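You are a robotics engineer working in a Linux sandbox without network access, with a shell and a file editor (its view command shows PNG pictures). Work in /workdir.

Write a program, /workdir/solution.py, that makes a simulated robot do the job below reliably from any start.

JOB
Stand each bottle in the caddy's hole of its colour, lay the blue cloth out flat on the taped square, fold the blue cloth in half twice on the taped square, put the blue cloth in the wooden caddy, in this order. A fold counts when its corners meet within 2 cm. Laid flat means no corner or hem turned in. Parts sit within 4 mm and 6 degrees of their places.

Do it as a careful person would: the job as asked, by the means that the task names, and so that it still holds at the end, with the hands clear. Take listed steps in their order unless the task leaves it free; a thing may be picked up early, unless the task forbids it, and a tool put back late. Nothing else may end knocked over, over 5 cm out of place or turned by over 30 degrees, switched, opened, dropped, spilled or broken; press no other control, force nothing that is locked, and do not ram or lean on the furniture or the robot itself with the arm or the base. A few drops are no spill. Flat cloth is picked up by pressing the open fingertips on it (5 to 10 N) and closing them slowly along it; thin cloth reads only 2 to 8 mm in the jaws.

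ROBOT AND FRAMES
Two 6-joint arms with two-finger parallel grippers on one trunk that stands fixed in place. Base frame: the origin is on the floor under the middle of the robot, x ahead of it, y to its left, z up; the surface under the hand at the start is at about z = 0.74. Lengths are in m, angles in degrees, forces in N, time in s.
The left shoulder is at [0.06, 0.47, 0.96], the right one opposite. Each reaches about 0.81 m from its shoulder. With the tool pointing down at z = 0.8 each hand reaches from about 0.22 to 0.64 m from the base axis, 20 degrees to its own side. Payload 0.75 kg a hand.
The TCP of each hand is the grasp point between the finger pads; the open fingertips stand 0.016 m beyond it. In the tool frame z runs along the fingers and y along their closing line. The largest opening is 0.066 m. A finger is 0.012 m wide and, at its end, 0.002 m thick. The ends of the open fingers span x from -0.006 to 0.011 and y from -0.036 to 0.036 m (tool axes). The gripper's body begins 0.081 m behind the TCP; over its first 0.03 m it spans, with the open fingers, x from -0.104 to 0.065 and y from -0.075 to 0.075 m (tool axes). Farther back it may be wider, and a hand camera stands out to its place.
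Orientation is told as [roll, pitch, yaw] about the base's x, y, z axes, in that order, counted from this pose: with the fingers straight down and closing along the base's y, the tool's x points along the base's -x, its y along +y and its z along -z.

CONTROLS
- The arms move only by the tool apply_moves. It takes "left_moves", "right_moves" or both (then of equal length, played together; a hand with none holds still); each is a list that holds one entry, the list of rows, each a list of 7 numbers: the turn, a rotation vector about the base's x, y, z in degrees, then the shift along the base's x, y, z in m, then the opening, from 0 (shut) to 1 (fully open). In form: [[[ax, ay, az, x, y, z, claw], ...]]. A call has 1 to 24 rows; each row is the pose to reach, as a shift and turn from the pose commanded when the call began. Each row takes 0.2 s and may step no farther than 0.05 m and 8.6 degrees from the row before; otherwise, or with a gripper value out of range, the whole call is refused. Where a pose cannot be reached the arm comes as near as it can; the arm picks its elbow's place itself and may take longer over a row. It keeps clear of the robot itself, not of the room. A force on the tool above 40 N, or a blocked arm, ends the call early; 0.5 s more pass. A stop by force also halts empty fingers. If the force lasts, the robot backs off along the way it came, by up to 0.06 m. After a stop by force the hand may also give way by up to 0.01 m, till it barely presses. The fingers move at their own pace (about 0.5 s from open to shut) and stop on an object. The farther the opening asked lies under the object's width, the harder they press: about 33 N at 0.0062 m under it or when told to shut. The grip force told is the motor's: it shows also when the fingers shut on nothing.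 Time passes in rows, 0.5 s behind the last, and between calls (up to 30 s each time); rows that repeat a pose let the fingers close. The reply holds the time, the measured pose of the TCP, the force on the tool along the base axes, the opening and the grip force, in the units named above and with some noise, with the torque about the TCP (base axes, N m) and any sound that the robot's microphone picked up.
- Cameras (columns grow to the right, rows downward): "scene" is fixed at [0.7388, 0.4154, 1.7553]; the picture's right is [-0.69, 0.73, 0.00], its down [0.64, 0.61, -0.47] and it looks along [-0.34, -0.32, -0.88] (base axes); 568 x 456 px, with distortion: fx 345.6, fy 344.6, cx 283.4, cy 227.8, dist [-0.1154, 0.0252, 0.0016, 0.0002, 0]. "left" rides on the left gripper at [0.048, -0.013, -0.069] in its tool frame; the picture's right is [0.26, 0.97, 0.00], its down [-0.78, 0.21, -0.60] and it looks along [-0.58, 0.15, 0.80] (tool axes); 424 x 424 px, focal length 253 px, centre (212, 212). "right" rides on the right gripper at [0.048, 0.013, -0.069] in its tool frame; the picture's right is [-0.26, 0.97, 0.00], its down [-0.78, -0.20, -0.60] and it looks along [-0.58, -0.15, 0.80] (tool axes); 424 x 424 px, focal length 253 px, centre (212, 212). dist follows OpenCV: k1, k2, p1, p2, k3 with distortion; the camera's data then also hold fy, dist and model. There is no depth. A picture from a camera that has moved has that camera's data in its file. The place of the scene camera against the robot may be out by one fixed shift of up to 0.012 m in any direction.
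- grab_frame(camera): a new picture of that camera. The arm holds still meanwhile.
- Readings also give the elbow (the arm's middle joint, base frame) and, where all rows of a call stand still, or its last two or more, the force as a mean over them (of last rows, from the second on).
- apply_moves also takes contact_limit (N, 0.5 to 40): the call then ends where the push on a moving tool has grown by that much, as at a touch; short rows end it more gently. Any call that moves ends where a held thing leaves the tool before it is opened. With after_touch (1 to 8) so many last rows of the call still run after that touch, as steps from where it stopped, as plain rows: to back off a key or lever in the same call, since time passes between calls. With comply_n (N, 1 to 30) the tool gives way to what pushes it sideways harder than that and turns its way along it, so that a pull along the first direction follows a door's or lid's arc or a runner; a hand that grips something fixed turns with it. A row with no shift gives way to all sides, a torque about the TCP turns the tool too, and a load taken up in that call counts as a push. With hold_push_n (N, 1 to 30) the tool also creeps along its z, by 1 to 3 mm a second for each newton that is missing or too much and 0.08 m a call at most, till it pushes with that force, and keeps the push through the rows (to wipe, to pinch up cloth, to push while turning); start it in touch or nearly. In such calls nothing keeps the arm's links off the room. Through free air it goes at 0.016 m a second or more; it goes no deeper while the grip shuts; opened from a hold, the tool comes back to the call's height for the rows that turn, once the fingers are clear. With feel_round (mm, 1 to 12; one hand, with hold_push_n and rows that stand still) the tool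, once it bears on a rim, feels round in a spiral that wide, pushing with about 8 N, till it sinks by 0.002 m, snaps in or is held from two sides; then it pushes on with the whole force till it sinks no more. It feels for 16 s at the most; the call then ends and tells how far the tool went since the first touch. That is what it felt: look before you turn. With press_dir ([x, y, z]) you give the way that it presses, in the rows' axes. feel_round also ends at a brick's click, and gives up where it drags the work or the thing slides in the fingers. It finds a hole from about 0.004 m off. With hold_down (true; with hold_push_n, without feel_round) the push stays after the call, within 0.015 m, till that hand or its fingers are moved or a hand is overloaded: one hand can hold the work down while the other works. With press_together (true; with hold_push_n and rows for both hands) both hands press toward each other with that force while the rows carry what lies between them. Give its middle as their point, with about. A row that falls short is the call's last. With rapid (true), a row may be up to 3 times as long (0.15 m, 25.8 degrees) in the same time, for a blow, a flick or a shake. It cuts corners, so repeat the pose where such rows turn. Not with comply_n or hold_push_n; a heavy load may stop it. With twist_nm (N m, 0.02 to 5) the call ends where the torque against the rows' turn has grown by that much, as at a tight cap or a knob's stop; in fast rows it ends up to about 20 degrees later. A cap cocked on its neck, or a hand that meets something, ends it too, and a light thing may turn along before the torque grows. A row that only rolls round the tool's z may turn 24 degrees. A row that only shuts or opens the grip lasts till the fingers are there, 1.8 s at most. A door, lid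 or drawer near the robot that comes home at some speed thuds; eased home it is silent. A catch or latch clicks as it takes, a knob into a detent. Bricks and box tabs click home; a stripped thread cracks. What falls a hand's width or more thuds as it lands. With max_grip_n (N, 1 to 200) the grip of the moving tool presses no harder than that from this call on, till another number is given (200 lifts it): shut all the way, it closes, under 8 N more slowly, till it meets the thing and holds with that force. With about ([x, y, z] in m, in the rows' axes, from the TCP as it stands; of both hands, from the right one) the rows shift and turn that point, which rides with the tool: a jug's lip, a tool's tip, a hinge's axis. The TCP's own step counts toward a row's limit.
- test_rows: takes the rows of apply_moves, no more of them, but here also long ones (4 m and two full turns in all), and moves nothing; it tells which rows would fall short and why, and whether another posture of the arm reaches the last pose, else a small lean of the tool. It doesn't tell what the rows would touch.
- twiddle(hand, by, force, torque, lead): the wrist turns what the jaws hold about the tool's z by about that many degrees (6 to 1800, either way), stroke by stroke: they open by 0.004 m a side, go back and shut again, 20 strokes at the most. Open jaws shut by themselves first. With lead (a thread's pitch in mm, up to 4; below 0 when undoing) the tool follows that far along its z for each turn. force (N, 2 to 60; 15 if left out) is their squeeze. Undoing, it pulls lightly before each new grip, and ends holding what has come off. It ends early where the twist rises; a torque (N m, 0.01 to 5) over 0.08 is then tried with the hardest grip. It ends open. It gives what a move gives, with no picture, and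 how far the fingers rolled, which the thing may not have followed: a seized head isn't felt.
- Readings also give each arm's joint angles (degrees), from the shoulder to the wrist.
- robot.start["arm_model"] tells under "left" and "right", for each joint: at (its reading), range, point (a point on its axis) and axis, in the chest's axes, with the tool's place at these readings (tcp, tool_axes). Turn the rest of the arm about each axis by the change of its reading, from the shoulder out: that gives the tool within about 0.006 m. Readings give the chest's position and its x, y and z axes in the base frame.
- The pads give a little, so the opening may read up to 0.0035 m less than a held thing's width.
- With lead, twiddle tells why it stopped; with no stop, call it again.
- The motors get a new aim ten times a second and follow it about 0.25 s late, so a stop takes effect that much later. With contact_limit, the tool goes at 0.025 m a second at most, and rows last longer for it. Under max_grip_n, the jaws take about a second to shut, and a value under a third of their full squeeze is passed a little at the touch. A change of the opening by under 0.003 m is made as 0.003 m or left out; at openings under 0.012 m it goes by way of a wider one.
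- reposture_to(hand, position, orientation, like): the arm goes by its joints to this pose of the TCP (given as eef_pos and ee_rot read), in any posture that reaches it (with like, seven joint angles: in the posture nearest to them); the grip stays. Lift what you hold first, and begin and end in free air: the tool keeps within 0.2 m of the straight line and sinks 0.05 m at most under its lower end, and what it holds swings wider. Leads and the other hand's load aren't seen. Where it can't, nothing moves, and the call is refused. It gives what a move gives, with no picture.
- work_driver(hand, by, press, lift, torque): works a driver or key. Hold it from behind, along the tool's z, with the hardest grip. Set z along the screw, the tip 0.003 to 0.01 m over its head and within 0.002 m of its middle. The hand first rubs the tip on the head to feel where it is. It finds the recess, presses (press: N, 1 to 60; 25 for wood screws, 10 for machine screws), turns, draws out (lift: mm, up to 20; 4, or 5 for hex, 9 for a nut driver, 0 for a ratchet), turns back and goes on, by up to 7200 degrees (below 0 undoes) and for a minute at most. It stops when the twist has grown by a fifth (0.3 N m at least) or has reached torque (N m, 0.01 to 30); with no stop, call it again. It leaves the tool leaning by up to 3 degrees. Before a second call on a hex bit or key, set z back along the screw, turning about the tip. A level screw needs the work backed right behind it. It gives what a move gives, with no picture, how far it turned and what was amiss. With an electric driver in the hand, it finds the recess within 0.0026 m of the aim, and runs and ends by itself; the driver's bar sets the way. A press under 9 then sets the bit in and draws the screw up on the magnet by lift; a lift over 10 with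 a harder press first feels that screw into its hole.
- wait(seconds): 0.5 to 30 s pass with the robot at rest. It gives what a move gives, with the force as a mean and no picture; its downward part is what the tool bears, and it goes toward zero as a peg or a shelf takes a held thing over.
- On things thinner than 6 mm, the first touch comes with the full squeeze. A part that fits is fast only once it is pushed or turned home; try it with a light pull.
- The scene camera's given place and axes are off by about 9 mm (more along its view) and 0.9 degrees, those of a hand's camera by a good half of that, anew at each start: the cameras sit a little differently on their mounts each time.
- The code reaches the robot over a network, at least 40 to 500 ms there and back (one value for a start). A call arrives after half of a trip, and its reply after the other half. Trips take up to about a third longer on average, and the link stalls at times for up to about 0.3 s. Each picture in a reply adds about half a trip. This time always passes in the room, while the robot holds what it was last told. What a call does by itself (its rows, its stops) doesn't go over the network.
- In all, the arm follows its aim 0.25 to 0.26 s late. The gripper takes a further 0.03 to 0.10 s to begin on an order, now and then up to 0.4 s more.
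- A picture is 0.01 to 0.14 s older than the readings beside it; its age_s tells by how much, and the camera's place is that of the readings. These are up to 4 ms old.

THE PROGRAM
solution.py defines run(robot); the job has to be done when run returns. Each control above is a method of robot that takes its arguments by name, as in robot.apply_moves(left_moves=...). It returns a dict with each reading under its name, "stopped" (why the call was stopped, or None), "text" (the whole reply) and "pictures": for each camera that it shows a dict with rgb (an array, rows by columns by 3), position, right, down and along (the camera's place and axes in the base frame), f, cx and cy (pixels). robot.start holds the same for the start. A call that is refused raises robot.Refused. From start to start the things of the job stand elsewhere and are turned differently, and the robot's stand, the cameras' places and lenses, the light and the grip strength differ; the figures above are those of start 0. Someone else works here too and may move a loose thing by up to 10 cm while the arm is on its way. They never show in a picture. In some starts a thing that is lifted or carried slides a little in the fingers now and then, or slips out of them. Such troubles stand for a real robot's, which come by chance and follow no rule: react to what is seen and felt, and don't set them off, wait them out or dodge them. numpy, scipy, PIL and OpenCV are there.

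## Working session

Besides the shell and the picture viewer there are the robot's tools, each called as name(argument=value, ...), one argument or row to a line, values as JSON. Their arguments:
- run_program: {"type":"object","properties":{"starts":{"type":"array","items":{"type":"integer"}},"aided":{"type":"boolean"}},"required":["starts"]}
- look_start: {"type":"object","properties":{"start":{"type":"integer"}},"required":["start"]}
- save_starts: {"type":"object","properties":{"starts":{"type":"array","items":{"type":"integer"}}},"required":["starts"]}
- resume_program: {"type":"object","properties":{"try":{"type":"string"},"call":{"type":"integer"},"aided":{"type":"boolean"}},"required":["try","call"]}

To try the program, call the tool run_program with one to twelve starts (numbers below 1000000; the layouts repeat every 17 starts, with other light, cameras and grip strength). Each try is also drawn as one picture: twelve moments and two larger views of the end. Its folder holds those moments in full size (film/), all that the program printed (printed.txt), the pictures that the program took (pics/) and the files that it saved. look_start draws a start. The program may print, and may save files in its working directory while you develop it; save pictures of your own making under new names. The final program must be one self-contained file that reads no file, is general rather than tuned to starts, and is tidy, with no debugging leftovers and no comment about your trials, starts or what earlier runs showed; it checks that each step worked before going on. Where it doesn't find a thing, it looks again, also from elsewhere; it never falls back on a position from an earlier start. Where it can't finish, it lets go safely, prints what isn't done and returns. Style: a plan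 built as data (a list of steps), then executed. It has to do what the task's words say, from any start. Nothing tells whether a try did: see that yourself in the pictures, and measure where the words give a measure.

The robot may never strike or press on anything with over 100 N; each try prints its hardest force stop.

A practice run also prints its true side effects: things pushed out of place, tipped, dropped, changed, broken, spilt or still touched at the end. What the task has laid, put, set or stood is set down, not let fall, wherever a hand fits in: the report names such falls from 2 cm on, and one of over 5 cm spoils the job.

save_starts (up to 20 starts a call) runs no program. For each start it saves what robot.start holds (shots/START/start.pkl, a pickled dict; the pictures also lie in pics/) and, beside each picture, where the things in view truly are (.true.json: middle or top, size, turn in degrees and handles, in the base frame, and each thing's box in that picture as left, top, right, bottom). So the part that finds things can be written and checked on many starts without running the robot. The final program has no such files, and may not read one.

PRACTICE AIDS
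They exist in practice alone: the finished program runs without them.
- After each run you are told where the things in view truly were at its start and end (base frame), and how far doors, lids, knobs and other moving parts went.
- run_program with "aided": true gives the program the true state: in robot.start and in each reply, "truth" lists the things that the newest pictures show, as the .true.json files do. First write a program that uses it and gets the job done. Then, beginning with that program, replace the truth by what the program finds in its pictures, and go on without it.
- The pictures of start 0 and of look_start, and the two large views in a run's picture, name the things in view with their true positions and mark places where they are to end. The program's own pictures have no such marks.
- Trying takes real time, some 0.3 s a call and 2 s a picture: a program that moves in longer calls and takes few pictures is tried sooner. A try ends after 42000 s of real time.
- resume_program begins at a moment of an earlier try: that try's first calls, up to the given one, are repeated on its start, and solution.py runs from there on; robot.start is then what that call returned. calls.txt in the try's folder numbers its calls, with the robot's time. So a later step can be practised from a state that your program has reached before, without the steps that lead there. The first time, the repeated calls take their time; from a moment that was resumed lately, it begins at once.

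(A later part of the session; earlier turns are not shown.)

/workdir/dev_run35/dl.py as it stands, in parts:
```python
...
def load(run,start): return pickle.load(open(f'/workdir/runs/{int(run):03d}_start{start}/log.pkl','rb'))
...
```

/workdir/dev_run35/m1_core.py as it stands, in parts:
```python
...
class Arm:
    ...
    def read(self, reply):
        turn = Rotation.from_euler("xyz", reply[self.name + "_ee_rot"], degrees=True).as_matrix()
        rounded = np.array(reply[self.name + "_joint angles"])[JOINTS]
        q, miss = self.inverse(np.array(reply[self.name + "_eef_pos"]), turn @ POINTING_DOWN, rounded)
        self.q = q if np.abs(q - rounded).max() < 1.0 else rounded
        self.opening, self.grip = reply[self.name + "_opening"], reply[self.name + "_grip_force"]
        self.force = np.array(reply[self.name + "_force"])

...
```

```bash
cd /workdir/dev; cat t75.py; python3 t75.py 035 2>&1 | cut -c1-230 | head -70
```

```text
"""fold 2: stage-wise corner moves"""
import sys,re,glob,ast,pickle,numpy as np
np.set_printoptions(suppress=True,linewidth=200)
for run in sys.argv[1:]:
  for f in sorted(glob.glob(f'/workdir/runs/{run}_start*/out.txt')):
    L=open(f).read().split('\n'); log=None
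    for i,l in enumerate(L):
        if 'FOLD 2' not in l: continue
        k=next((j for j in range(i,len(L)) if 'SURVEY' in L[j]),None)
        if k is None: continue
        f1=max((j for j in range(i) if 'FOLD 1' in L[j]),default=None)
        log=log or pickle.load(open(f.replace('out.txt','log.pkl'),'rb'))
        n=int(l[1:].split()[0]); n1=int(L[k][1:].split()[0]); C=lambda e: (np.array(e['truth']['blue cloth']['own_corners'])-e['origin'])*1000
        A=C([e for e in log if e['n']<=int(L[f1][1:].split()[0])][-1])
        near=np.argsort(A[:,0])[:2]; far=np.argsort(A[:,0])[2:]
        near=near[np.argsort(-A[near,1])]; far=far[np.argsort(-A[far,1])]
        order=[near[0],far[0],far[1],near[1]]
        H=C([e for e in log if e['n']<=n+4 and e['tag']=='hover'][-1])[order]
        a=(H[0]+H[1]-H[2]-H[3])[:2]; a/=np.linalg.norm(a); b=np.array([-a[1],a[0]])
        print(f.split('/')[-2][-2:],n,l.split('lean')[-1],[x.split(' op')[1].split()[0] for x in L[i:k] if ' shut ' in x],[x.split('reshut')[1] for x in L[i:k] if 'reshut' in x])
        for e in log:
            if n<e['n']<=n1 and e['cam']=='left' and e['tag'] in('pressed','narrow','shut','up','surveyl'):
                U=C(e)[order]; p=(e['hands']['left'][0]*1000)[:2]
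                s='    %-8s n%d'%(e['tag'],e['n'])+' in LT,LB,RT,RB '+str(np.round([-(U-H)[0,:2]@a,-(U-H)[1,:2]@a,(U-H)[3,:2]@a,(U-H)[2,:2]@a]).astype(int))+' op %.1f %.1f'%tuple(1000*e['hands'][h][2] for h in ('left','right'))
                if e['tag']=='pressed': s+=' off-middle T %.1f B %.1f len %.0f %.0f inset T %.0f B %.0f'%((p-(U[0]+U[3])[:2]/2)@a,(p-(U[1]+U[2])[:2]/2)@a,(U[0]-U[3])[:2]@a,(U[1]-U[2])[:2]@a,-(p-(U[0]+U[3])[:2]/2)@b,-(p-(U[1]+U[2])[:2]/2)@b)
                print(s)
76 256  -8 ridge (0.02, 0.066) force 7.0 narrow 0.026 ['12.9', '3.9'] [' [0.0129, 0.0039]', ' [0.0129, 0.0039]']
    pressed  n268 in LT,LB,RT,RB [1 1 1 1] op 65.4 66.0 off-middle T 1.1 B -3.3 len 264 271 inset T 17 B 18
    narrow   n271 in LT,LB,RT,RB [23 22 22 22] op 24.9 25.5
    shut     n280 in LT,LB,RT,RB [11 11 34 34] op 12.9 3.9
    surveyl  n285 in LT,LB,RT,RB [-9 -9 13 14] op 66.0 66.0
76 286  -8 ridge (0.02, 0.058) force 7.0 narrow 0.02 ['2.7', '3.9'] []
    pressed  n297 in LT,LB,RT,RB [1 1 2 2] op 57.9 57.9 off-middle T 0.4 B -4.2 len 260 269 inset T 20 B 20
    narrow   n300 in LT,LB,RT,RB [20 20 21 22] op 20.1 18.6
    shut     n308 in LT,LB,RT,RB [16 12 44 24] op 2.7 3.9
    up       n311 in LT,LB,RT,RB [16 13 43 24] op 2.7 3.9
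    surveyl  n319 in LT,LB,RT,RB [ 89 157 195 120] op 66.0 63.6
76 504  -8 ridge (0.02, 0.062) force 7.0 narrow 0.026 ['4.2', '3.9'] []
    pressed  n514 in LT,LB,RT,RB [ 4  4  0 -1] op 60.3 60.9 off-middle T 2.6 B 2.8 len 250 248 inset T 18 B 19
    narrow   n517 in LT,LB,RT,RB [22 22 16 16] op 26.4 24.6
    shut     n526 in LT,LB,RT,RB [ 7  6 28 28] op 4.2 3.9
    up       n529 in LT,LB,RT,RB [11  9 35 34] op 4.2 3.9
    surveyl  n538 in LT,LB,RT,RB [ 65  73 197 192] op 66.0 64.8
76 704  -8 ridge (0.02, 0.066) force 7.0 narrow 0.02 ['12.0', '4.2'] [' [0.012, 0.0042]', ' [0.012, 0.0042]']
    pressed  n711 in LT,LB,RT,RB [2 0 0 0] op 66.0 66.0 off-middle T -0.9 B -0.8 len 270 272 inset T 19 B 19
    narrow   n714 in LT,LB,RT,RB [27 25 20 19] op 19.5 18.3
    shut     n725 in LT,LB,RT,RB [20 19 30 12] op 12.0 4.2
    surveyl  n730 in LT,LB,RT,RB [ 2  1  9 -3] op 65.4 65.7
76 731  -8 ridge (0.02, 0.066) force 7.0 narrow 0.02 ['12.9', '12.6'] [' [0.0129, 0.0126]', ' [0.0129, 0.0126]']
    pressed  n741 in LT,LB,RT,RB [0 0 0 0] op 65.4 65.4 off-middle T -5.7 B 0.7 len 261 274 inset T 20 B 17
    narrow   n744 in LT,LB,RT,RB [19 22 24 24] op 18.3 18.6
    shut     n752 in LT,LB,RT,RB [16 16 21 20] op 12.9 12.6
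    surveyl  n757 in LT,LB,RT,RB [-3 -2  2  3] op 66.0 66.0
76 758  -8 ridge (0.02, 0.066) force 7.0 narrow 0.026 ['12.9', '11.4'] [' [0.0129, 0.0114]', ' [0.0129, 0.0114]']
    pressed  n765 in LT,LB,RT,RB [0 0 0 0] op 66.0 66.0 off-middle T -4.8 B 1.4 len 261 272 inset T 22 B 20
    narrow   n768 in LT,LB,RT,RB [19 23 18 20] op 25.5 24.6
    shut     n779 in LT,LB,RT,RB [19 17 16 18] op 12.9 11.4
    surveyl  n784 in LT,LB,RT,RB [ 2  1 -4 -2] op 66.0 65.7
76 785  -8 ridge (0.02, 0.062) force 7.0 narrow 0.026 ['12.9', '4.8'] [' [0.0129, 0.0048]', ' [0.0129, 0.0048]']
    pressed  n795 in LT,LB,RT,RB [ 3  3 -1  0] op 62.4 61.5 off-middle T -1.4 B 3.3 len 261 269 inset T 21 B 19
    narrow   n798 in LT,LB,RT,RB [23 25 17 19] op 24.3 24.3
    shut     n806 in LT,LB,RT,RB [16 15 25 18] op 12.9 4.8
    surveyl  n811 in LT,LB,RT,RB [-1 -1  6  1] op 66.0 65.4
77 195  -8 ridge (0.02, 0.066) force 7.0 narrow 0.026 ['5.3', '4.7'] []
    pressed  n206 in LT,LB,RT,RB [0 0 1 1] op 65.8 66.0 off-middle T -1.6 B -0.5 len 276 275 inset T 19 B 19
    narrow   n209 in LT,LB,RT,RB [18 18 22 22] op 25.5 25.7
    shut     n216 in LT,LB,RT,RB [37 25 40 39] op 5.3 4.7
    up       n219 in LT,LB,RT,RB [36 24 44 42] op 5.3 4.7
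    surveyl  n227 in LT,LB,RT,RB [ 62  83 207 205] op 65.0 66.0
77 440  -8 ridge (0.02, 0.058) force 7.0 narrow 0.02 ['11.8', '7.5'] [' [0.0118, 0.0075]', ' [0.0118, 0.0075]']
    pressed  n452 in LT,LB,RT,RB [2 2 0 0] op 57.8 58.0 off-middle T -5.6 B 3.7 len 252 249 inset T 9 B 15
    narrow   n455 in LT,LB,RT,RB [23 24 18 17] op 18.2 20.5
    shut     n464 in LT,LB,RT,RB [17 15 25 21] op 11.8 7.5
    surveyl  n469 in LT,LB,RT,RB [-2 -5  7  4] op 66.0 63.8
77 470  -8 ridge (0.02, 0.058) force 7.0 narrow 0.02 ['11.8', '10.5'] [' [0.0118, 0.0105]', ' [0.0118, 0.0105]']
    pressed  n477 in LT,LB,RT,RB [-1  0  1  1] op 58.0 58.3 off-middle T -7.2 B 2.6 len 250 252 inset T 16 B 19
    narrow   n480 in LT,LB,RT,RB [19 20 19 20] op 20.3 19.0
    shut     n489 in LT,LB,RT,RB [17 15 25 21] op 11.8 10.5
    surveyl  n494 in LT,LB,RT,RB [ 0 -2  7  3] op 66.0 64.5
77 495  -8 ridge (0.02, 0.058) force 7.0 narrow 0.026 ['11.5', '11.0'] [' [0.0115, 0.011]', ' [0.0115, 0.011]']
    pressed  n503 in LT,LB,RT,RB [0 1 0 0] op 57.5 57.3 off-middle T -7.6 B 3.1 len 244 251 inset T 21 B 22
    narrow   n506 in LT,LB,RT,RB [17 18 17 16] op 26.0 25.5
    shut     n515 in LT,LB,RT,RB [16 16 19 18] op 11.5 11.0
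    surveyl  n520 in LT,LB,RT,RB [-2 -4  3  3] op 66.0 63.8
77 521  -8 ridge (0.02, 0.058) force 7.0 narrow 0.026 ['11.5', '6.0'] [' [0.0115, 0.006]', ' [0.0115, 0.006]']
    pressed  n532 in LT,LB,RT,RB [1 1 0 0] op 57.0 58.0 off-middle T -7.4 B 2.1 len 244 252 inset T 19 B 20
    narrow   n535 in LT,LB,RT,RB [18 18 16 16] op 25.7 25.5
    shut     n544 in LT,LB,RT,RB [15 13 21 19] op 11.5 6.0
    surveyl  n549 in LT,LB,RT,RB [-1 -3  3  2] op 63.8 64.5
77 774  -8 ridge (0.02, 0.066) force 7.0 narrow 0.02 ['4.5', '3.2'] []
    pressed  n782 in LT,LB,RT,RB [1 1 0 1] op 65.8 65.5 off-middle T 0.1 B 1.6 len 270 267 inset T 19 B 20
    narrow   n785 in LT,LB,RT,RB [12 12 23 21] op 19.5 21.0
    shut     n795 in LT,LB,RT,RB [16 16 33 27] op 4.5 3.2
    up       n798 in LT,LB,RT,RB [21 21 33 26] op 4.5 3.2
    surveyl  n806 in LT,LB,RT,RB [ 72  72 209 202] op 64.5 63.5
78 262  -8 ridge (0.02, 0.058) force 7.0 narrow 0.02 ['11.6', '4.1'] [' [0.0116, 0.0041]', ' [0.0116, 0.0041]']
```

```bash
cd /workdir/dev; cat > t78.py <<'E'
"""fold 2: compact table of attempts"""
import sys,re,glob,ast,numpy as np
from scipy.spatial.distance import pdist
def C(l): return np.array(ast.literal_eval(re.search(r'\[\[.*?\]\]',l).group()),float)
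for run in sys.argv[1:]:
  for f in sorted(glob.glob(f'/workdir/runs/{run}_start*/out.txt')):
    L=open(f).read().split('\n'); out=[]
    for i,l in enumerate(L):
        if 'FOLD 1' in l: out.append('||')
        if 'FOLD 2' not in l: continue
        k=next((j for j in range(i,len(L)) if 'SURVEY' in L[j]),None)
        j=max(j for j in range(i) if 'SURVEY' in L[j])
        if k is None: continue
        ops=[x.split(' op')[1].split()[0] for x in L[i:k] if ' shut ' in x]
        d0=np.sort(pdist(C(L[j])))[:2]; d1=pdist(C(L[k])).max()
        w=re.search(r'ridge \(.*?, (.*?)\)',l).group(1); nr=l.split('narrow')[-1].strip() if 'narrow' in l else ''
        out.append(f"{l[1:].split()[0]}:w{w[3:]}n{nr[3:]} {'/'.join(ops)} ({d0.max():.0f})"+(f"->{d1:.0f}" if d1<150 else ''))
    print(f.split('/')[-2][-2:],'  '.join(out))
E
python3 t78.py 035; grep -h risen ../runs/035_start76/out.txt | head -12 | cut -c1-150
```

```text
76 ||  256:w66n26 12.9/3.9 (9)  286:w58n2 2.7/3.9 (10)->80  ||  504:w62n26 4.2/3.9 (14)->31  ||  704:w66n2 12.0/4.2 (8)  731:w66n2 12.9/12.6 (17)  758:w66n26 12.9/11.4 (16)  785:w62n26 12.9/4.8 (13)
77 ||  195:w66n26 5.3/4.7 (4)->25  ||  440:w58n2 11.8/7.5 (20)  470:w58n2 11.8/10.5 (16)  495:w58n26 11.5/11.0 (16)  521:w58n26 11.5/6.0 (15)  ||  774:w66n2 4.5/3.2 (7)->14
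78 ||  262:w58n2 11.6/4.1 (12)  293:w58n26 6.7/3.9 (13)->36  ||  813:w62n26 5.0/5.0 (18)->33
79 
80 ||  232:w66n2 5.1/3.9 (4)->19  ||  570:w62n2 4.7/3.9 (12)->14  ||  840:w62n26 4.3/4.3 (12)->28
81 ||  254:w62n26 2.3/3.5 (10)->88  ||  435:w58n26 12.0/1.8 (10)  460:w62n26 11.7/4.1 (16)  486:w62n2 11.5/4.1 (15)  515:w66n2 11.0/4.1 (14)  ||  613:w62n2 3.9/4.1 (7)->37
82 ||  603:w62n26 4.1/3.8 (12)->19  ||  827:w62n2 11.3/10.8 (27)  853:w62n26 11.1/9.7 (31)  882:w62n26 11.9/8.9 (33)  909:w58n26 3.5/3.5 (37)->55
83 ||  255:w62n26 5.6/5.0 (9)->22  ||  457:w62n2 4.3/4.0 (14)->26  ||  691:w66n26 5.3/4.3 (8)->46  ||  832:w62n2 4.0/4.3 (12)->28
84 ||  263:w62n26 9.9/3.2 (40)  292:w66n2 4.2/3.2 (31)->56  ||  600:w66n26 12.8/4.4 (13)  626:w66n2 12.4/6.1 (20)  654:w58n2 12.8/4.4 (14)  680:w62n2 12.4/4.2 (13)
85 ||  252:w66n2 3.7/3.4 (7)->42  ||  361:w62n2 11.9/4.1 (10)  388:w66n2 12.0/4.2 (11)  417:w58n26 4.9/3.8 (13)->20  ||  678:w66n26 11.8/3.4 (42)  ||  793:w62n2 11.0/4.1 (6)  818:w66n26 8.6/4.0 (12)  844:w58n26 11.8/4.1 (18)
86 ||  272:w66n2 12.2/10.9 (7)  300:w66n2 11.7/4.2 (9)  329:w66n2 3.9/3.9 (5)->10  ||  480:w62n2 4.7/3.9 (9)->16  ||  687:w62n2 12.0/4.2 (7)  717:w66n2 11.7/3.4 (10)  746:w62n2 12.0/4.2 (8)  775:w66n2 11.7/3.9 (8)
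87 ||  381:w58n2 2.3/2.9 (5)->76  ||  566:w62n26 3.6/3.8 (27)->33  ||  720:w66n2 4.2/3.2 (10)->11
[273 t=475.3]    risen [[1.3, 1.1, 4.0], [0.7, -2.1, 2.8]] [np.float64(-4.0), np.float64(-3.6)]
[274 t=477.1]    risen [[-1.6, 0.3, 3.9], [0.3, 1.6, 8.6]] [np.float64(-3.6), np.float64(-3.2)]
[275 t=478.8]    risen [[0.6, -0.4, 7.3], [-0.6, 0.1, 5.8]] [np.float64(-3.4), np.float64(-3.5)]
[302 t=522.3]    risen [[1.7, -0.8, 4.4], [4.2, 0.1, 7.8]] [np.float64(-3.8), np.float64(-3.6)]
[303 t=523.6]    risen [[-1.0, 2.6, 4.4], [-1.9, 0.4, 6.4]] [np.float64(-0.5), np.float64(-2.7)]
[304 t=524.9]    risen [[-0.2, -0.6, 7.6], [-0.2, -0.3, 8.0]] [np.float64(-3.5), np.float64(-2.1)]
[519 t=909.0]    risen [[0.9, -1.7, 4.0], [-2.3, -2.6, 3.1]] [np.float64(-4.6), np.float64(-2.1)]
[520 t=910.7]    risen [[0.2, 2.3, 4.1], [2.8, 0.9, 7.5]] [np.float64(-4.9), np.float64(-2.1)]
[521 t=911.9]    risen [[-1.3, -0.4, 7.6], [-2.3, -1.3, 3.6]] [np.float64(-2.9), np.float64(-3.6)]
[522 t=913.1]    risen [[1.8, -0.7, 9.0], [0.1, -0.3, 6.7]] [np.float64(0.9), np.float64(-4.0)]
[716 t=1285.4]    risen [[1.8, 0.1, 3.4], [-0.6, -0.2, 2.8]] [np.float64(-2.6), np.float64(-3.3)]
[717 t=1287.1]    risen [[-0.1, 0.9, 3.3], [-0.4, -0.3, 3.2]] [np.float64(-3.8), np.float64(-4.4)]
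```

```bash
cd /workdir/dev; cat t76.py; cat dl.py; grep -n -E "STOPPED|MISHAP|FETCH|OPEN UP|SPREAD|FOLD|STOW|BOTTLES|TRAIL" ../runs/035_start77/out.txt | cut -c1-210 | tail -42
```

```text
from dl import *
# t76.py run:start:tags ... cols size cam -> zoomed pictures round the fingertips
ims=[]; cam=sys.argv[-1]
for a in sys.argv[1:-3]:
    r,s,ns=a.split(':'); L=load(r,s)
    for e in L:
        if (str(e['n']) in ns.split(',') or e['tag'] in ns.split(',')) and e['cam']==cam:
            im=cv2.imdecode(e['jpg'],1)[90:290,110:310]
            im=cv2.resize(im,None,fx=4,fy=4,interpolation=cv2.INTER_CUBIC)[::-1,::-1].copy()
            cv2.putText(im,f"{r}/{s} {e['n']} {e['tag']} {e['hands'][cam][2]*1000:.1f}",(10,40),0,1.2,(255,0,0),2)
            ims.append(im)
save(ims,int(sys.argv[-3]),int(sys.argv[-2]))
"""offline helpers: load logged views, make sheets"""
import pickle,sys,glob,os
os.chdir('/workdir/dev')
for _p in sorted(glob.glob('m[0-9]_*.py')): exec(compile(open(_p).read(),_p,'exec'))
from sheet import sheet
def say(*a):
    if VERBOSE: print(*a)
VERBOSE=bool(os.environ.get('V'))
np.set_printoptions(suppress=True,linewidth=200,precision=4)
def load(run,start): return pickle.load(open(f'/workdir/runs/{int(run):03d}_start{start}/log.pkl','rb'))
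def starts(run): return sorted(int(d.split('start')[-1]) for d in glob.glob(f'/workdir/runs/{int(run):03d}_start*'))
def view_of(e):
    v=View.__new__(View); v.__dict__.update(e['view']); v.rgb=cv2.imdecode(e['jpg'],1)
    v.log=np.log(cv2.GaussianBlur(v.rgb.astype(np.float32),(0,0),0.7)+4)
    v.clear=np.unpackbits(e['clear'])[:v.rgb.shape[0]*v.rgb.shape[1]].reshape(v.rgb.shape[:2]).astype(np.float32); return v
def corners(e):
    c=e['truth'].get('blue cloth'); return None if c is None else np.array(c['own_corners'])-e['origin']
def plan_image(v,half=0.26,cell=0.0013,centre=(0,0),h=0.003):
    g=np.arange(half,-half,-cell); P=at(np.stack(np.meshgrid(g+centre[0],g+centre[1],indexing='ij'),-1),h)
    return v.sample(v.rgb,P), (lambda p:(int((half+centre[1]-p[1])/cell),int((half+centre[0]-p[0])/cell)))
def draw(e,mode='raw',label='',marks=True):
    v=view_of(e); c=corners(e)
    if mode=='plan':
        im,px=plan_image(v); pts=[] if c is None else [px(v.hit(v.project(p),0.003)) for p in c]
    else:
        im=v.rgb; pts=[] if c is None else [tuple(int(x) for x in np.clip(v.project(p),-999,999)) for p in c]
    im=np.ascontiguousarray(im[...,::-1])
    if marks:
        for i,p in enumerate(pts): cv2.circle(im,p,3,[(0,0,255),(0,255,0),(0,255,255),(255,0,255)][i],1)
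    if mode=='raw' and e['cam']!='scene': im=np.ascontiguousarray(im[::-1,::-1]) if False else im
    if mode=='zoom' and c is not None:
        m=np.mean(pts,0).astype(int); r=90 if e['cam']=='scene' else 150
        im=cv2.resize(cv2.getRectSubPix(im,(2*r,2*r),(float(m[0]),float(m[1]))),(400,400),interpolation=cv2.INTER_CUBIC)
    cv2.putText(im,f"{label} {e['n']} {e['tag']}",(4,22),0,0.7,(0,0,255),2); return im
def draw_outline(es,label='',half=0.26,cell=0.0013,centre=(0,0),o=None):
    vs=[view_of(e) for e in es]; o=o or Outline(vs); im,px=plan_image(vs[0],half,cell,centre); im=np.ascontiguousarray(im[...,::-1])
    if len(vs)>1:
        im2=plan_image(vs[1],half,cell,centre)[0][...,::-1]; g=np.arange(half,-half,-cell); P=at(np.stack(np.meshgrid(g+centre[0],g+centre[1],indexing='ij'),-1))
        bad=vs[0].sample(vs[0].clear,P)<0.99; im[bad]=im2[bad]
    if o.found:
        for p,t in zip(o.points[::2],o.true_edge[::2]): cv2.circle(im,px(p),0,(255,255,255) if t else (0,0,255))
        for v in o.vertices:
            cv2.line(im,px(v.place),px(v.place+0.015*v.outward),(0,255,255),1); cv2.putText(im,f"{v.angle:.0f}/{v.unlike_corner:.1f}",px(v.place+0.03*v.outward+[0,0.03]),0,0.42,(0,255,255),1)
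    c=corners(es[0])
    if c is not None:
        for i,p in enumerate(c): cv2.circle(im,px(p),3,[(0,0,255),(0,255,0),(0,160,255),(255,0,255)][i],1)
    cv2.putText(im,f"{label} {es[0]['n']} {es[0]['tag']}",(4,18),0,0.6,(0,0,255),2); return im
def save(ims,cols,size,name='sheet'): cv2.imwrite(f'/workdir/tmp/{name}.png',sheet(ims,cols,size))
if __name__=='__main__':
    # dl.py RUN starts|all tag[:mode],tag[:mode] cols size
    run=sys.argv[1]; ss=starts(run) if sys.argv[2]=='all' else sys.argv[2].split(','); ims=[]
    for s in ss:
        L=load(run,s)
        for t in sys.argv[3].split(','):
            t,_,mode=t.partition(':'); es=[e for e in L if t=='all' or e['tag']==t or (t.endswith('*') and e['tag'].startswith(t[:-1]))]
            ims+=[draw(e,mode or 'raw',f's{s}') for e in es] or [np.zeros((9,9,3),np.uint8)]
    save(ims,int(sys.argv[4]),int(sys.argv[5]))
171:[246 t=377.5] TRAIL 0.238 (array([ 0.02 , -0.052]), 0.239, 87, 1.7)
179:[260 t=404.3] TRAIL 0.236 (array([0.022, 0.05 ]), 0.237, 90, 1.7)
189:[277 t=434.6] TRAIL 0.268 (array([-0.114,  0.031]), 0.266, 47, 11.5)
206:[301 t=474.9] OPEN UP right [ 0.084 -0.236] 1.6
218:[320 t=512.3] TRAIL 0.303 (array([-0.104,  0.046]), 0.305, 91, 1.4)
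233:[341 t=548.6] STOPPED stopped in row 20 (right hand): the force on the tool passed its limit at 46 N (the readings are from after the stop); the commanded pose is now the measured one
235:[341 t=548.6] MISHAP lay the cloth flat on the square stopped in row 20 (right hand): the force on the tool passed its limit at 46 N (the readings are from after the stop); the commanded pose is now the mea
236:[342 t=549.9] STOPPED stopped in row 3 (right hand): the force on the tool passed its limit at 58 N (the readings are from after the stop); the commanded pose is now the measured one
242:[346 t=557.6] STOPPED stopped in row 3 (right hand): the force on the tool passed its limit at 41 N (the readings are from after the stop); the commanded pose is now the measured one
249:[351 t=565.3] OPEN UP left [-0.107  0.044] 1.6
274:[369 t=601.4] TRAIL 0.33 (array([ 0.034, -0.051]), 0.233, 85, 1.6)
344:[419 t=693.5] FOLD 1 Q
376:[440 t=727.8] FOLD 2 [-0.121  0.021] [ 0.005 -0.04 ] -26 lean -8 ridge (0.02, 0.058) force 7.0 narrow 0.02
408:[466 t=760.3] MISHAP fold the cloth in half again the fingers have not caught the cloth
414:[470 t=766.4] FOLD 2 [-0.116  0.024] [ 0.004 -0.045] -30 lean -8 ridge (0.02, 0.058) force 7.0 narrow 0.02
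437:[491 t=791.0] MISHAP fold the cloth in half again the fingers have not caught the cloth
443:[495 t=797.5] FOLD 2 [-0.116  0.027] [-0.003 -0.053] -35 lean -8 ridge (0.02, 0.058) force 7.0 narrow 0.026
468:[517 t=822.1] MISHAP fold the cloth in half again the fingers have not caught the cloth
474:[521 t=828.4] FOLD 2 [-0.118  0.032] [-0.01  -0.057] -40 lean -8 ridge (0.02, 0.058) force 7.0 narrow 0.026
504:[546 t=862.9] MISHAP fold the cloth in half again the fingers have not caught the cloth
513:[550 t=869.4] SPREAD 35 bite 0.028 sense -1 force 7.0 [array([-0.048,  0.091]), array([-0.176, -0.037])]
518:[554 t=874.3] MISHAP lay the cloth flat on the square a pose is out of reach
524:[558 t=879.0] SPREAD 35 bite 0.028 sense -1 force 7.0 [array([-0.048,  0.091]), array([-0.174, -0.038])]
529:[562 t=884.1] MISHAP lay the cloth flat on the square a pose is out of reach
535:[566 t=888.6] SPREAD 35 bite 0.028 sense -1 force 7.0 [array([-0.048,  0.091]), array([-0.176, -0.037])]
540:[570 t=893.9] MISHAP lay the cloth flat on the square a pose is out of reach
546:[574 t=898.6] SPREAD 35 bite 0.028 sense -1 force 7.0 [array([-0.049,  0.091]), array([-0.175, -0.038])]
551:[578 t=903.6] MISHAP lay the cloth flat on the square a pose is out of reach
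555:[582 t=908.3] OPEN UP right [0.063 0.017] 1.7
577:[598 t=937.1] TRAIL 0.242 (array([-0.086, -0.011]), 0.242, 88, 4.2)
609:[618 t=971.5] SPREAD 35 bite 0.028 sense -1 force 7.0 [array([0.095, 0.115]), array([-0.083,  0.03 ])]
719:[695 t=1098.4] SPREAD 35 bite 0.028 sense -1 force 7.0 [array([-0.156,  0.088]), array([-0.184, -0.109])]
724:[699 t=1103.7] MISHAP lay the cloth flat on the square a pose is out of reach
732:[703 t=1108.2] SPREAD 35 bite 0.028 sense 1 force 7.0 [array([0.086, 0.057]), array([ 0.065, -0.135])]
805:[756 t=1196.3] FOLD 1 Q
832:[774 t=1225.6] FOLD 2 [-0.114 -0.   ] [ 0.006 -0.047] -21 lean -8 ridge (0.02, 0.066) force 7.0 narrow 0.02
844:[787 t=1241.8] STOPPED stopped in row 2 (right hand): the held thing left the tool; the commanded pose is now the measured one
872:[807 t=1269.4] STOW
895:[831 t=1305.0] STOPPED stopped in row 17 (right hand): the force on the tool passed its limit at 40 N (the readings are from after the stop); the commanded pose is now the measured one
897:[831 t=1305.0] MISHAP put the cloth in the caddy stopped in row 17 (right hand): the force on the tool passed its limit at 40 N (the readings are from after the stop); the commanded pose is now the measured
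911:[844 t=1331.5] STOW
929:[861 t=1357.7] STOPPED stopped in row 5 (right hand): the held thing left the tool; the commanded pose is now the measured one
```

```bash
cd /workdir/dev; sed -n 189,250p ../runs/035_start77/out.txt | cut -c1-190 | grep -v -E "settle|press|shift"; python3 - <<'E'
from dl import *
L=load(35,77)
last=None
for e in L:
    c=e['truth'].get('wooden caddy')
    if c:
        s=(np.round(np.array(c['centre'])-e['origin'],3).tolist(),c.get('turn') or c.get('yaw'))
        if s!=last: print(e['n'],e['tag'],s)
        last=s
E
```

```text
[277 t=434.6] TRAIL 0.268 (array([-0.114,  0.031]), 0.266, 47, 11.5)
[284 t=448.0]    shut right lean 0 op 2.2 grip 20.7 off [ 1.2  1.  -1.2] slid [ 3.  -0.6] F 14.1 11.6
[286 t=449.3]    hold right op 2.0 grip 20.5 corners at [9, 165, 243, 94]
[288 t=455.2]    stretch 0.264 0.263 [[2.7, -8.9, 2.0], [3.3, 8.6, 2.1]] [0.002, 0.0018]
[289 t=456.3]    stretch 0.276 0.276 [[2.8, -7.8, 2.4], [2.6, 8.6, 2.9]] [0.002, 0.0018]
[290 t=457.3]    stretch 0.288 0.286 [[2.4, -7.1, 2.4], [3.3, 9.7, 2.4]] [0.002, 0.0018]
[291 t=458.3]    stretch 0.3 0.298 [[2.3, -6.5, 3.2], [3.4, 8.4, 2.6]] [0.002, 0.0018]
[292 t=459.4]    stretch 0.312 0.311 [[2.6, -8.6, 2.2], [3.5, 9.0, 2.6]] [0.002, 0.0018]
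[293 t=460.4]    stretch 0.324 0.321 [[3.1, -9.9, 2.3], [2.5, 10.5, 2.9]] [0.002, 0.0018]
[294 t=461.4]    stretch 0.336 0.331 [[2.3, -10.8, 2.7], [2.8, 11.7, 2.8]] [0.002, 0.0018]
[295 t=462.5]    stretch 0.348 0.341 [[1.3, -13.1, 2.4], [2.6, 14.6, 1.2]] [0.0025, 0.0018]
[296 t=463.6]    stretch 0.36 0.352 [[1.7, -10.8, 0.3], [2.3, 14.7, 2.5]] [0.0043, 0.0018]
[297 t=468.7]    set [[110, -174, 39], [0, 11, 1], [53, 179, 1], [31, 31, 1]] [219, 360, 223, 176, 37, 150] tilt [[0.0, -1.0], [-0.0, 1.0]]
[301 t=474.9] SURVEY open 0.45 [[81, -245, 39], [9, -43, 1], [181, -28, 8], [43, -39, 1]] area 0.41 [[170, 262], -24, [81, 4, 15, 62]]
[301 t=474.9] OPEN UP right [ 0.084 -0.236] 1.6
[312 t=497.6]    reshut [0.0143]
[313 t=498.8]    reshut [0.014]
[314 t=500.0]    reshut [0.014]
[314 t=500.0]    shut right lean 0 op 14.0 grip 14.6 off [-0.2 -0.8  5.4] slid [ 0.4 -0.5] F 13.0 6.9
[316 t=501.0]    hold right op 13.2 grip 12.8 corners at [47, 208, 237, 200]
[320 t=512.3]    hold right op 1.8 grip 21.2 corners at [42, 220, 308, 131]
[320 t=512.3] TRAIL 0.303 (array([-0.104,  0.046]), 0.305, 91, 1.4)
[331 t=532.5]    shut left lean 0 op 1.8 grip 21.2 off [0.7 0.2 0.3] slid [ 0.7 -0. ] F 9.6 7.3
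[333 t=533.7]    hold left op 1.8 grip 20.9 corners at [301, 111, 19, 190]
[335 t=538.8]    stretch 0.302 0.3 [[2.9, -8.1, 2.1], [2.7, 9.6, 3.2]] [0.0018, 0.0018]
[336 t=539.8]    stretch 0.314 0.312 [[2.4, -8.0, 1.9], [3.0, 9.3, 3.0]] [0.0018, 0.002]
[337 t=540.8]    stretch 0.326 0.324 [[2.6, -8.4, 2.6], [3.5, 8.5, 1.4]] [0.0018, 0.002]
[338 t=541.8]    stretch 0.338 0.334 [[3.0, -9.7, 3.5], [2.4, 10.8, 2.4]] [0.0018, 0.002]
[339 t=542.9]    stretch 0.35 0.345 [[2.8, -10.1, 2.2], [3.0, 11.8, 2.9]] [0.0018, 0.0022]
[340 t=543.9]    stretch 0.362 0.354 [[2.5, -12.0, 2.3], [1.7, 14.0, 2.4]] [0.002, 0.0022]
[341 t=548.6] STOPPED stopped in row 20 (right hand): the force on the tool passed its limit at 46 N (the readings are from after the stop); the commanded pose is now the measured one
[341 t=548.6]     ['stops so far: 1, the hardest at 46 N', 'stopped in row 20 (right hand): the force on the tool passed its limit at 46 N (the readings are from after the stop); the command
[341 t=548.6] MISHAP lay the cloth flat on the square stopped in row 20 (right hand): the force on the tool passed its limit at 46 N (the readings are from after the stop); the commanded pos
[342 t=549.9] STOPPED stopped in row 3 (right hand): the force on the tool passed its limit at 58 N (the readings are from after the stop); the commanded pose is now the measured one
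[342 t=549.9]     ['stops so far: 2, the hardest at 58 N', 'stopped in row 3 (right hand): the force on the tool passed its limit at 58 N (the readings are from after the stop); the commande
[342 t=549.9]    set [[-2, -139, 99], [-113, 45, 1], [36, 178, 43], [-54, -15, 1]] [236, 324, 166, 204, 84, 217] tilt [[-0.0, -0.0]]
[343 t=552.4]     ['stops so far: 2, the hardest at 58 N']
[344 t=553.6]     ['stops so far: 2, the hardest at 58 N']
[345 t=556.3]     ['stops so far: 2, the hardest at 58 N']
[346 t=557.6] STOPPED stopped in row 3 (right hand): the force on the tool passed its limit at 41 N (the readings are from after the stop); the commanded pose is now the measured one
[346 t=557.6]     ['stops so far: 3, the hardest at 58 N', 'stopped in row 3 (right hand): the force on the tool passed its limit at 41 N (the readings are from after the stop); the commande
[346 t=557.6]    set [[-12, -142, 91], [-112, 45, 1], [15, 172, 13], [-58, -21, 1]] [230, 325, 158, 180, 85, 207] tilt [[1.0, 4.0]]
[347 t=560.1]     ['stops so far: 3, the hardest at 58 N']
[348 t=561.5]     ['stops so far: 3, the hardest at 58 N']
[349 t=565.3]     ['stops so far: 3, the hardest at 58 N']
[351 t=565.3] SURVEY open 0.46 [[-37, -177, 45], [-112, 45, 1], [15, 172, 13], [-58, -21, 1]] area 0.41 [[156, 335], -4, [87, 41, 25, 97]]
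[351 t=565.3] OPEN UP left [-0.107  0.044] 1.6
[352 t=568.6]     ['stops so far: 3, the hardest at 58 N']
1  ([0.015, -0.35, 0.756], -90.0)
316 up ([0.013, -0.357, 0.76], -89.0)
320 trail ([0.052, -0.2, 0.756], -58.0)
350 surveyl ([0.137, -0.223, 0.756], -77.0)
400 surveyl ([0.137, -0.224, 0.756], -77.0)
412 surveyl ([0.136, -0.225, 0.756], -77.0)
439 surveyl ([0.155, -0.26, 0.756], -68.0)
598 trail ([0.156, -0.265, 0.756], -68.0)
600 hover ([0.156, -0.266, 0.756], -68.0)
617 surveyl ([0.157, -0.272, 0.756], -68.0)
773 surveyl ([0.158, -0.273, 0.756], -69.0)
830 hangr ([0.139, -0.309, 0.756], -55.0)
838 end2 ([0.165, -0.423, 0.756], -50.0)
```

```bash
cd /workdir/dev; python3 t76.py 35:76:271,280,300,308,517,526 35:86:275,282,283,284,285,286,287,288,289,290,291,292,293,294 4 400 left; python3 - <<'E'
from dl import *
for s in (76,86):
    print([(e['n'],e['tag']) for e in load(35,s) if e['tag'] in('narrow','risen','shut') and e['cam']=='left'])
E
```

```text
[(271, 'narrow'), (276, 'risen'), (280, 'shut'), (300, 'narrow'), (305, 'risen'), (308, 'shut'), (517, 'narrow'), (523, 'risen'), (526, 'shut'), (714, 'narrow'), (721, 'risen'), (725, 'shut'), (744, 'narrow'), (748, 'risen'), (752, 'shut'), (768, 'narrow'), (775, 'risen'), (779, 'shut'), (798, 'narrow'), (802, 'risen'), (806, 'shut')]
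[(285, 'narrow'), (290, 'risen'), (294, 'shut'), (313, 'narrow'), (319, 'risen'), (323, 'shut'), (342, 'narrow'), (348, 'risen'), (351, 'shut'), (493, 'narrow'), (498, 'risen'), (501, 'shut'), (701, 'narrow'), (707, 'risen'), (711, 'shut'), (730, 'narrow'), (736, 'risen'), (740, 'shut'), (760, 'narrow'), (765, 'risen'), (769, 'shut'), (788, 'narrow'), (794, 'risen'), (798, 'shut')]
```

```bash
cd /workdir/dev; python3 t76.py 35:76:271,276,280,300,305,308,517,523,526 35:86:285,290,294,342,348,351 35:80:narrow,risen,shut 6 330 left
```

```text
(no output)
```

View /workdir/tmp/sheet.png

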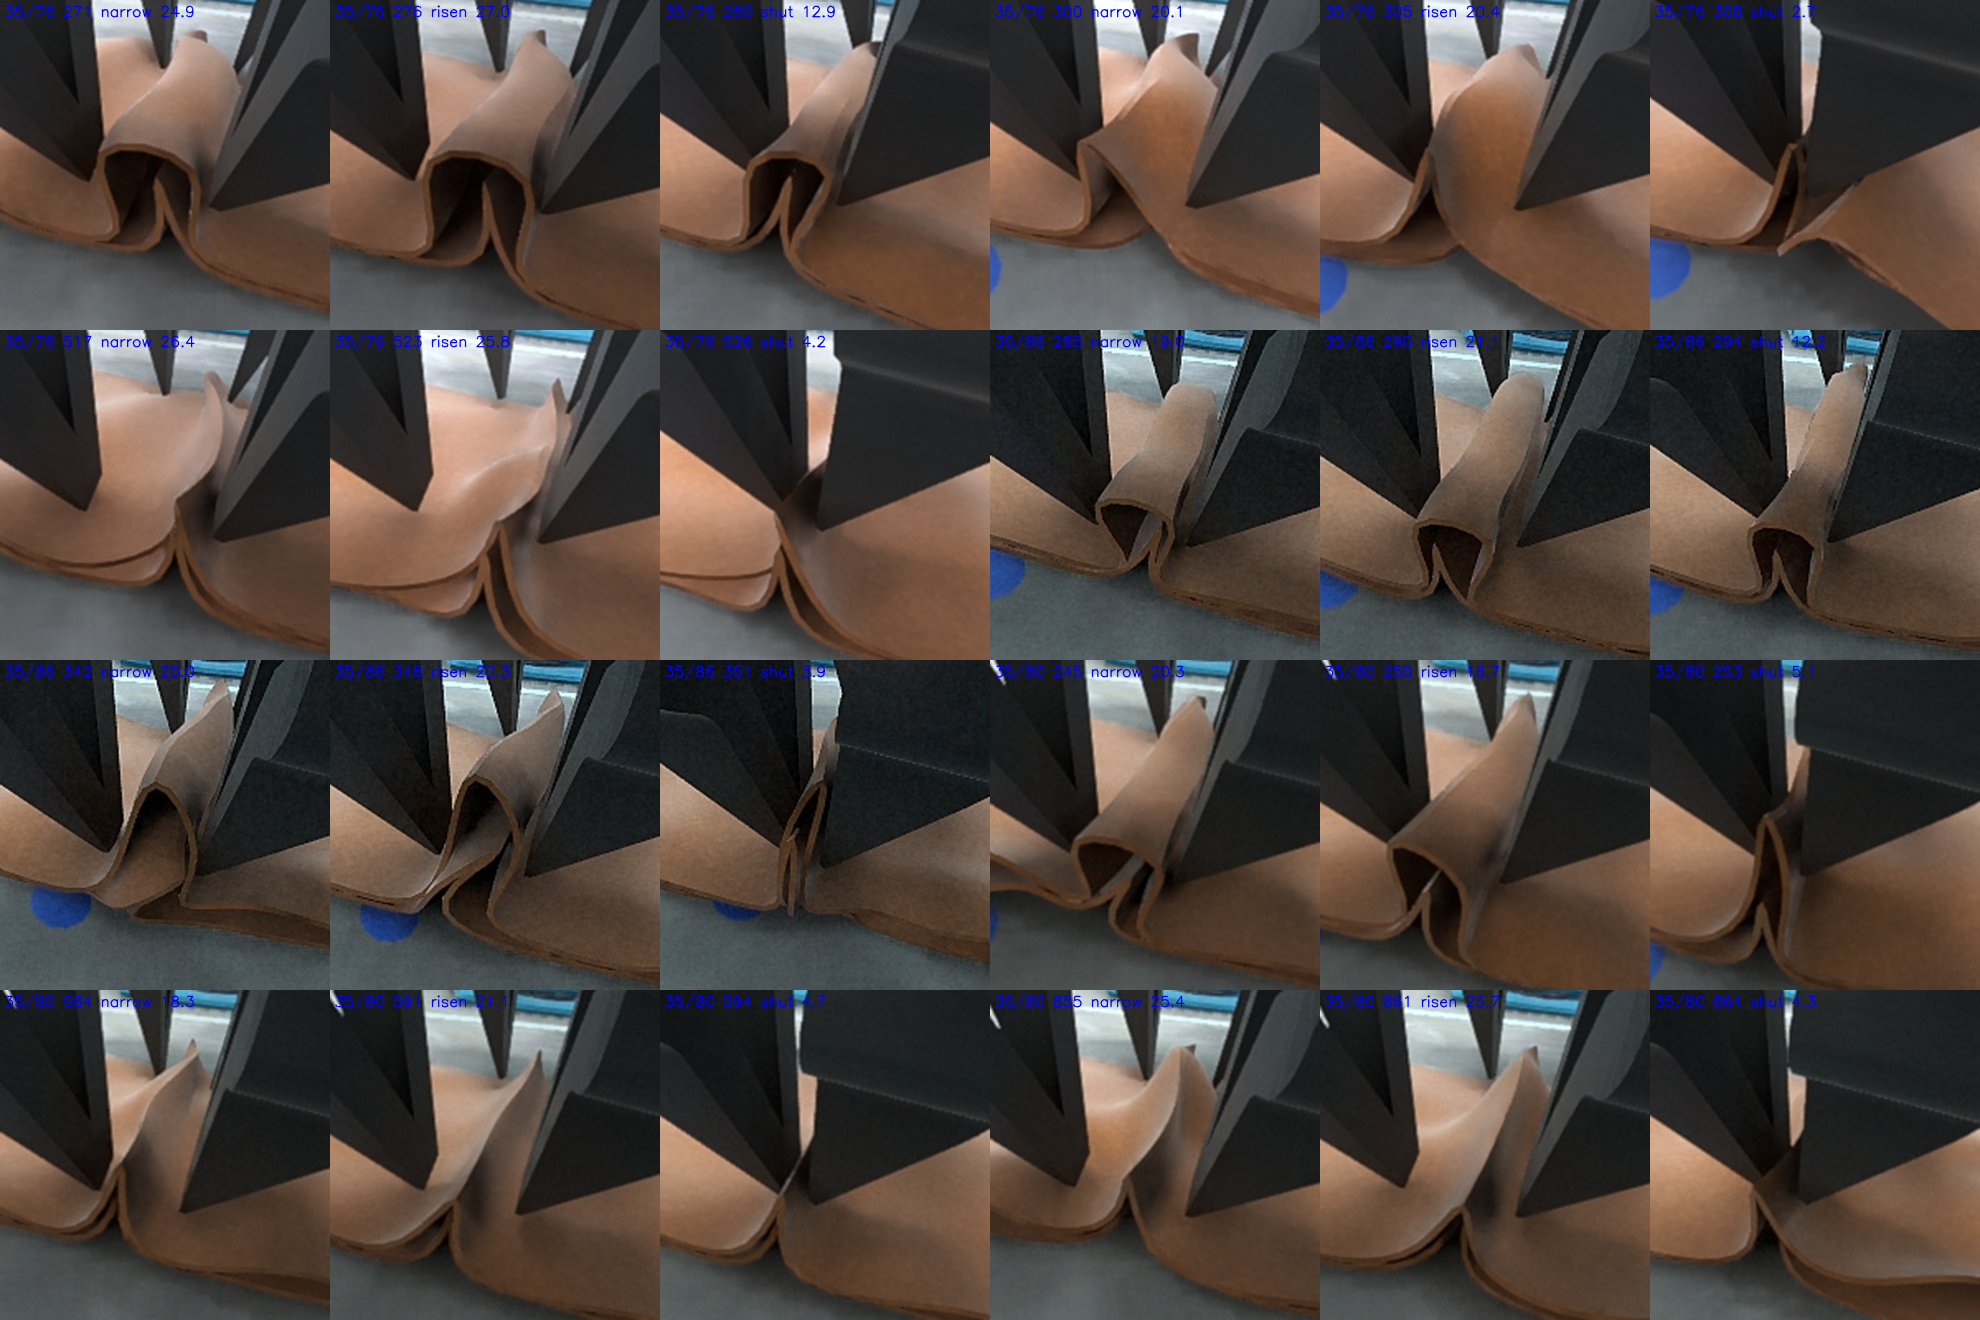

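```bash
cd /workdir/dev; python3 t78.py 032 033 034 | cut -c1-260
```

```text
t0 
t1 
10 
11 
t2 
t3 
t4 
t5 
t6 
t7 
t8 
t9 
52 ||  240:w39n 2.6/2.9 (18)  257:w46n 2.3/10.0 (26)  275:w39n 3.0/2.1 (17)->47  ||  561:w39n 2.6/4.3 (24)  578:w39n 2.6/5.5 (24)  594:w39n 2.4/0.0 (31)  611:w54n 3.5/4.5 (30)->59
53 ||  282:w54n 5.0/3.7 (5)->26  ||  478:w54n 11.8/10.2 (8)->95
54 ||  242:w39n 11.3/0.5 (9)
55 ||  221:w39n 6.0/2.0 (3)->10  ||  480:w39n 0.0/0.0 (21)  497:w46n 3.8/2.3 (20)->55
56 ||  306:w46n 3.9/1.8 (10)->71  ||  416:w39n 3.9/4.8 (19)->26  ||  675:w39n 3.2/3.6 (13)
57 ||  211:w39n 2.3/2.0 (6)  228:w39n 3.1/2.0 (13)  242:w39n 3.9/2.3 (19)->54  ||  366:w39n 2.3/0.0 (7)  383:w54n 12.9/4.3 (39)->77  ||  550:w46n 3.5/6.6 (8)->145
58 ||  276:w39n 2.0/3.8 (21)  293:w46n 2.6/11.0 (21)  309:w46n 4.1/11.3 (15)->147
59 ||  229:w54n 2.2/3.6 (28)  246:w39n 2.2/2.8 (23)  265:w39n 2.4/2.8 (27)->127  ||  379:w54n 11.6/4.8 (20)->26  ||  553:w39n 2.4/10.0 (14)  570:w39n 2.2/2.4 (34)  587:w39n 2.4/2.8 (32)->144
60 ||  240:w39n 2.7/1.6 (5)  254:w46n 2.7/5.9 (6)  273:w39n 2.4/8.9 (5)->104  ||  372:w39n 2.4/2.2 (7)  386:w46n  (9)  400:w39n 2.4/0.0 (9)  414:w54n 4.6/4.3 (27)->32  ||  585:w39n 2.2/1.6 (10)  601:w39n 1.9/1.9 (23)  616:w39n 2.2/2.7 (19)->113
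61 ||  322:w54n 3.7/3.9 (20)->26
62 ||  519:w39n 2.1/2.1 (9)  534:w54n 3.9/3.4 (28)->55  ||  702:w39n 2.6/1.6 (10)  715:w39n 2.1/2.6 (20)
63 ||  248:w39n 2.7/1.6 (25)  265:w39n 3.5/1.6 (22)->39
64 ||  335:w54n 11.0/3.6 (16)
65 
66 ||  360:w62n 4.2/4.2 (16)->30
67 ||  330:w54n 4.6/4.2 (7)->23
68 ||  364:w54n 2.6/2.6 (14)
69 
70 ||  372:w54n 2.9/3.1 (7)
71 ||  249:w54n 3.4/9.7 (47)
72 
73 
74 ||  384:w54n 10.2/3.9 (8)
75 
```

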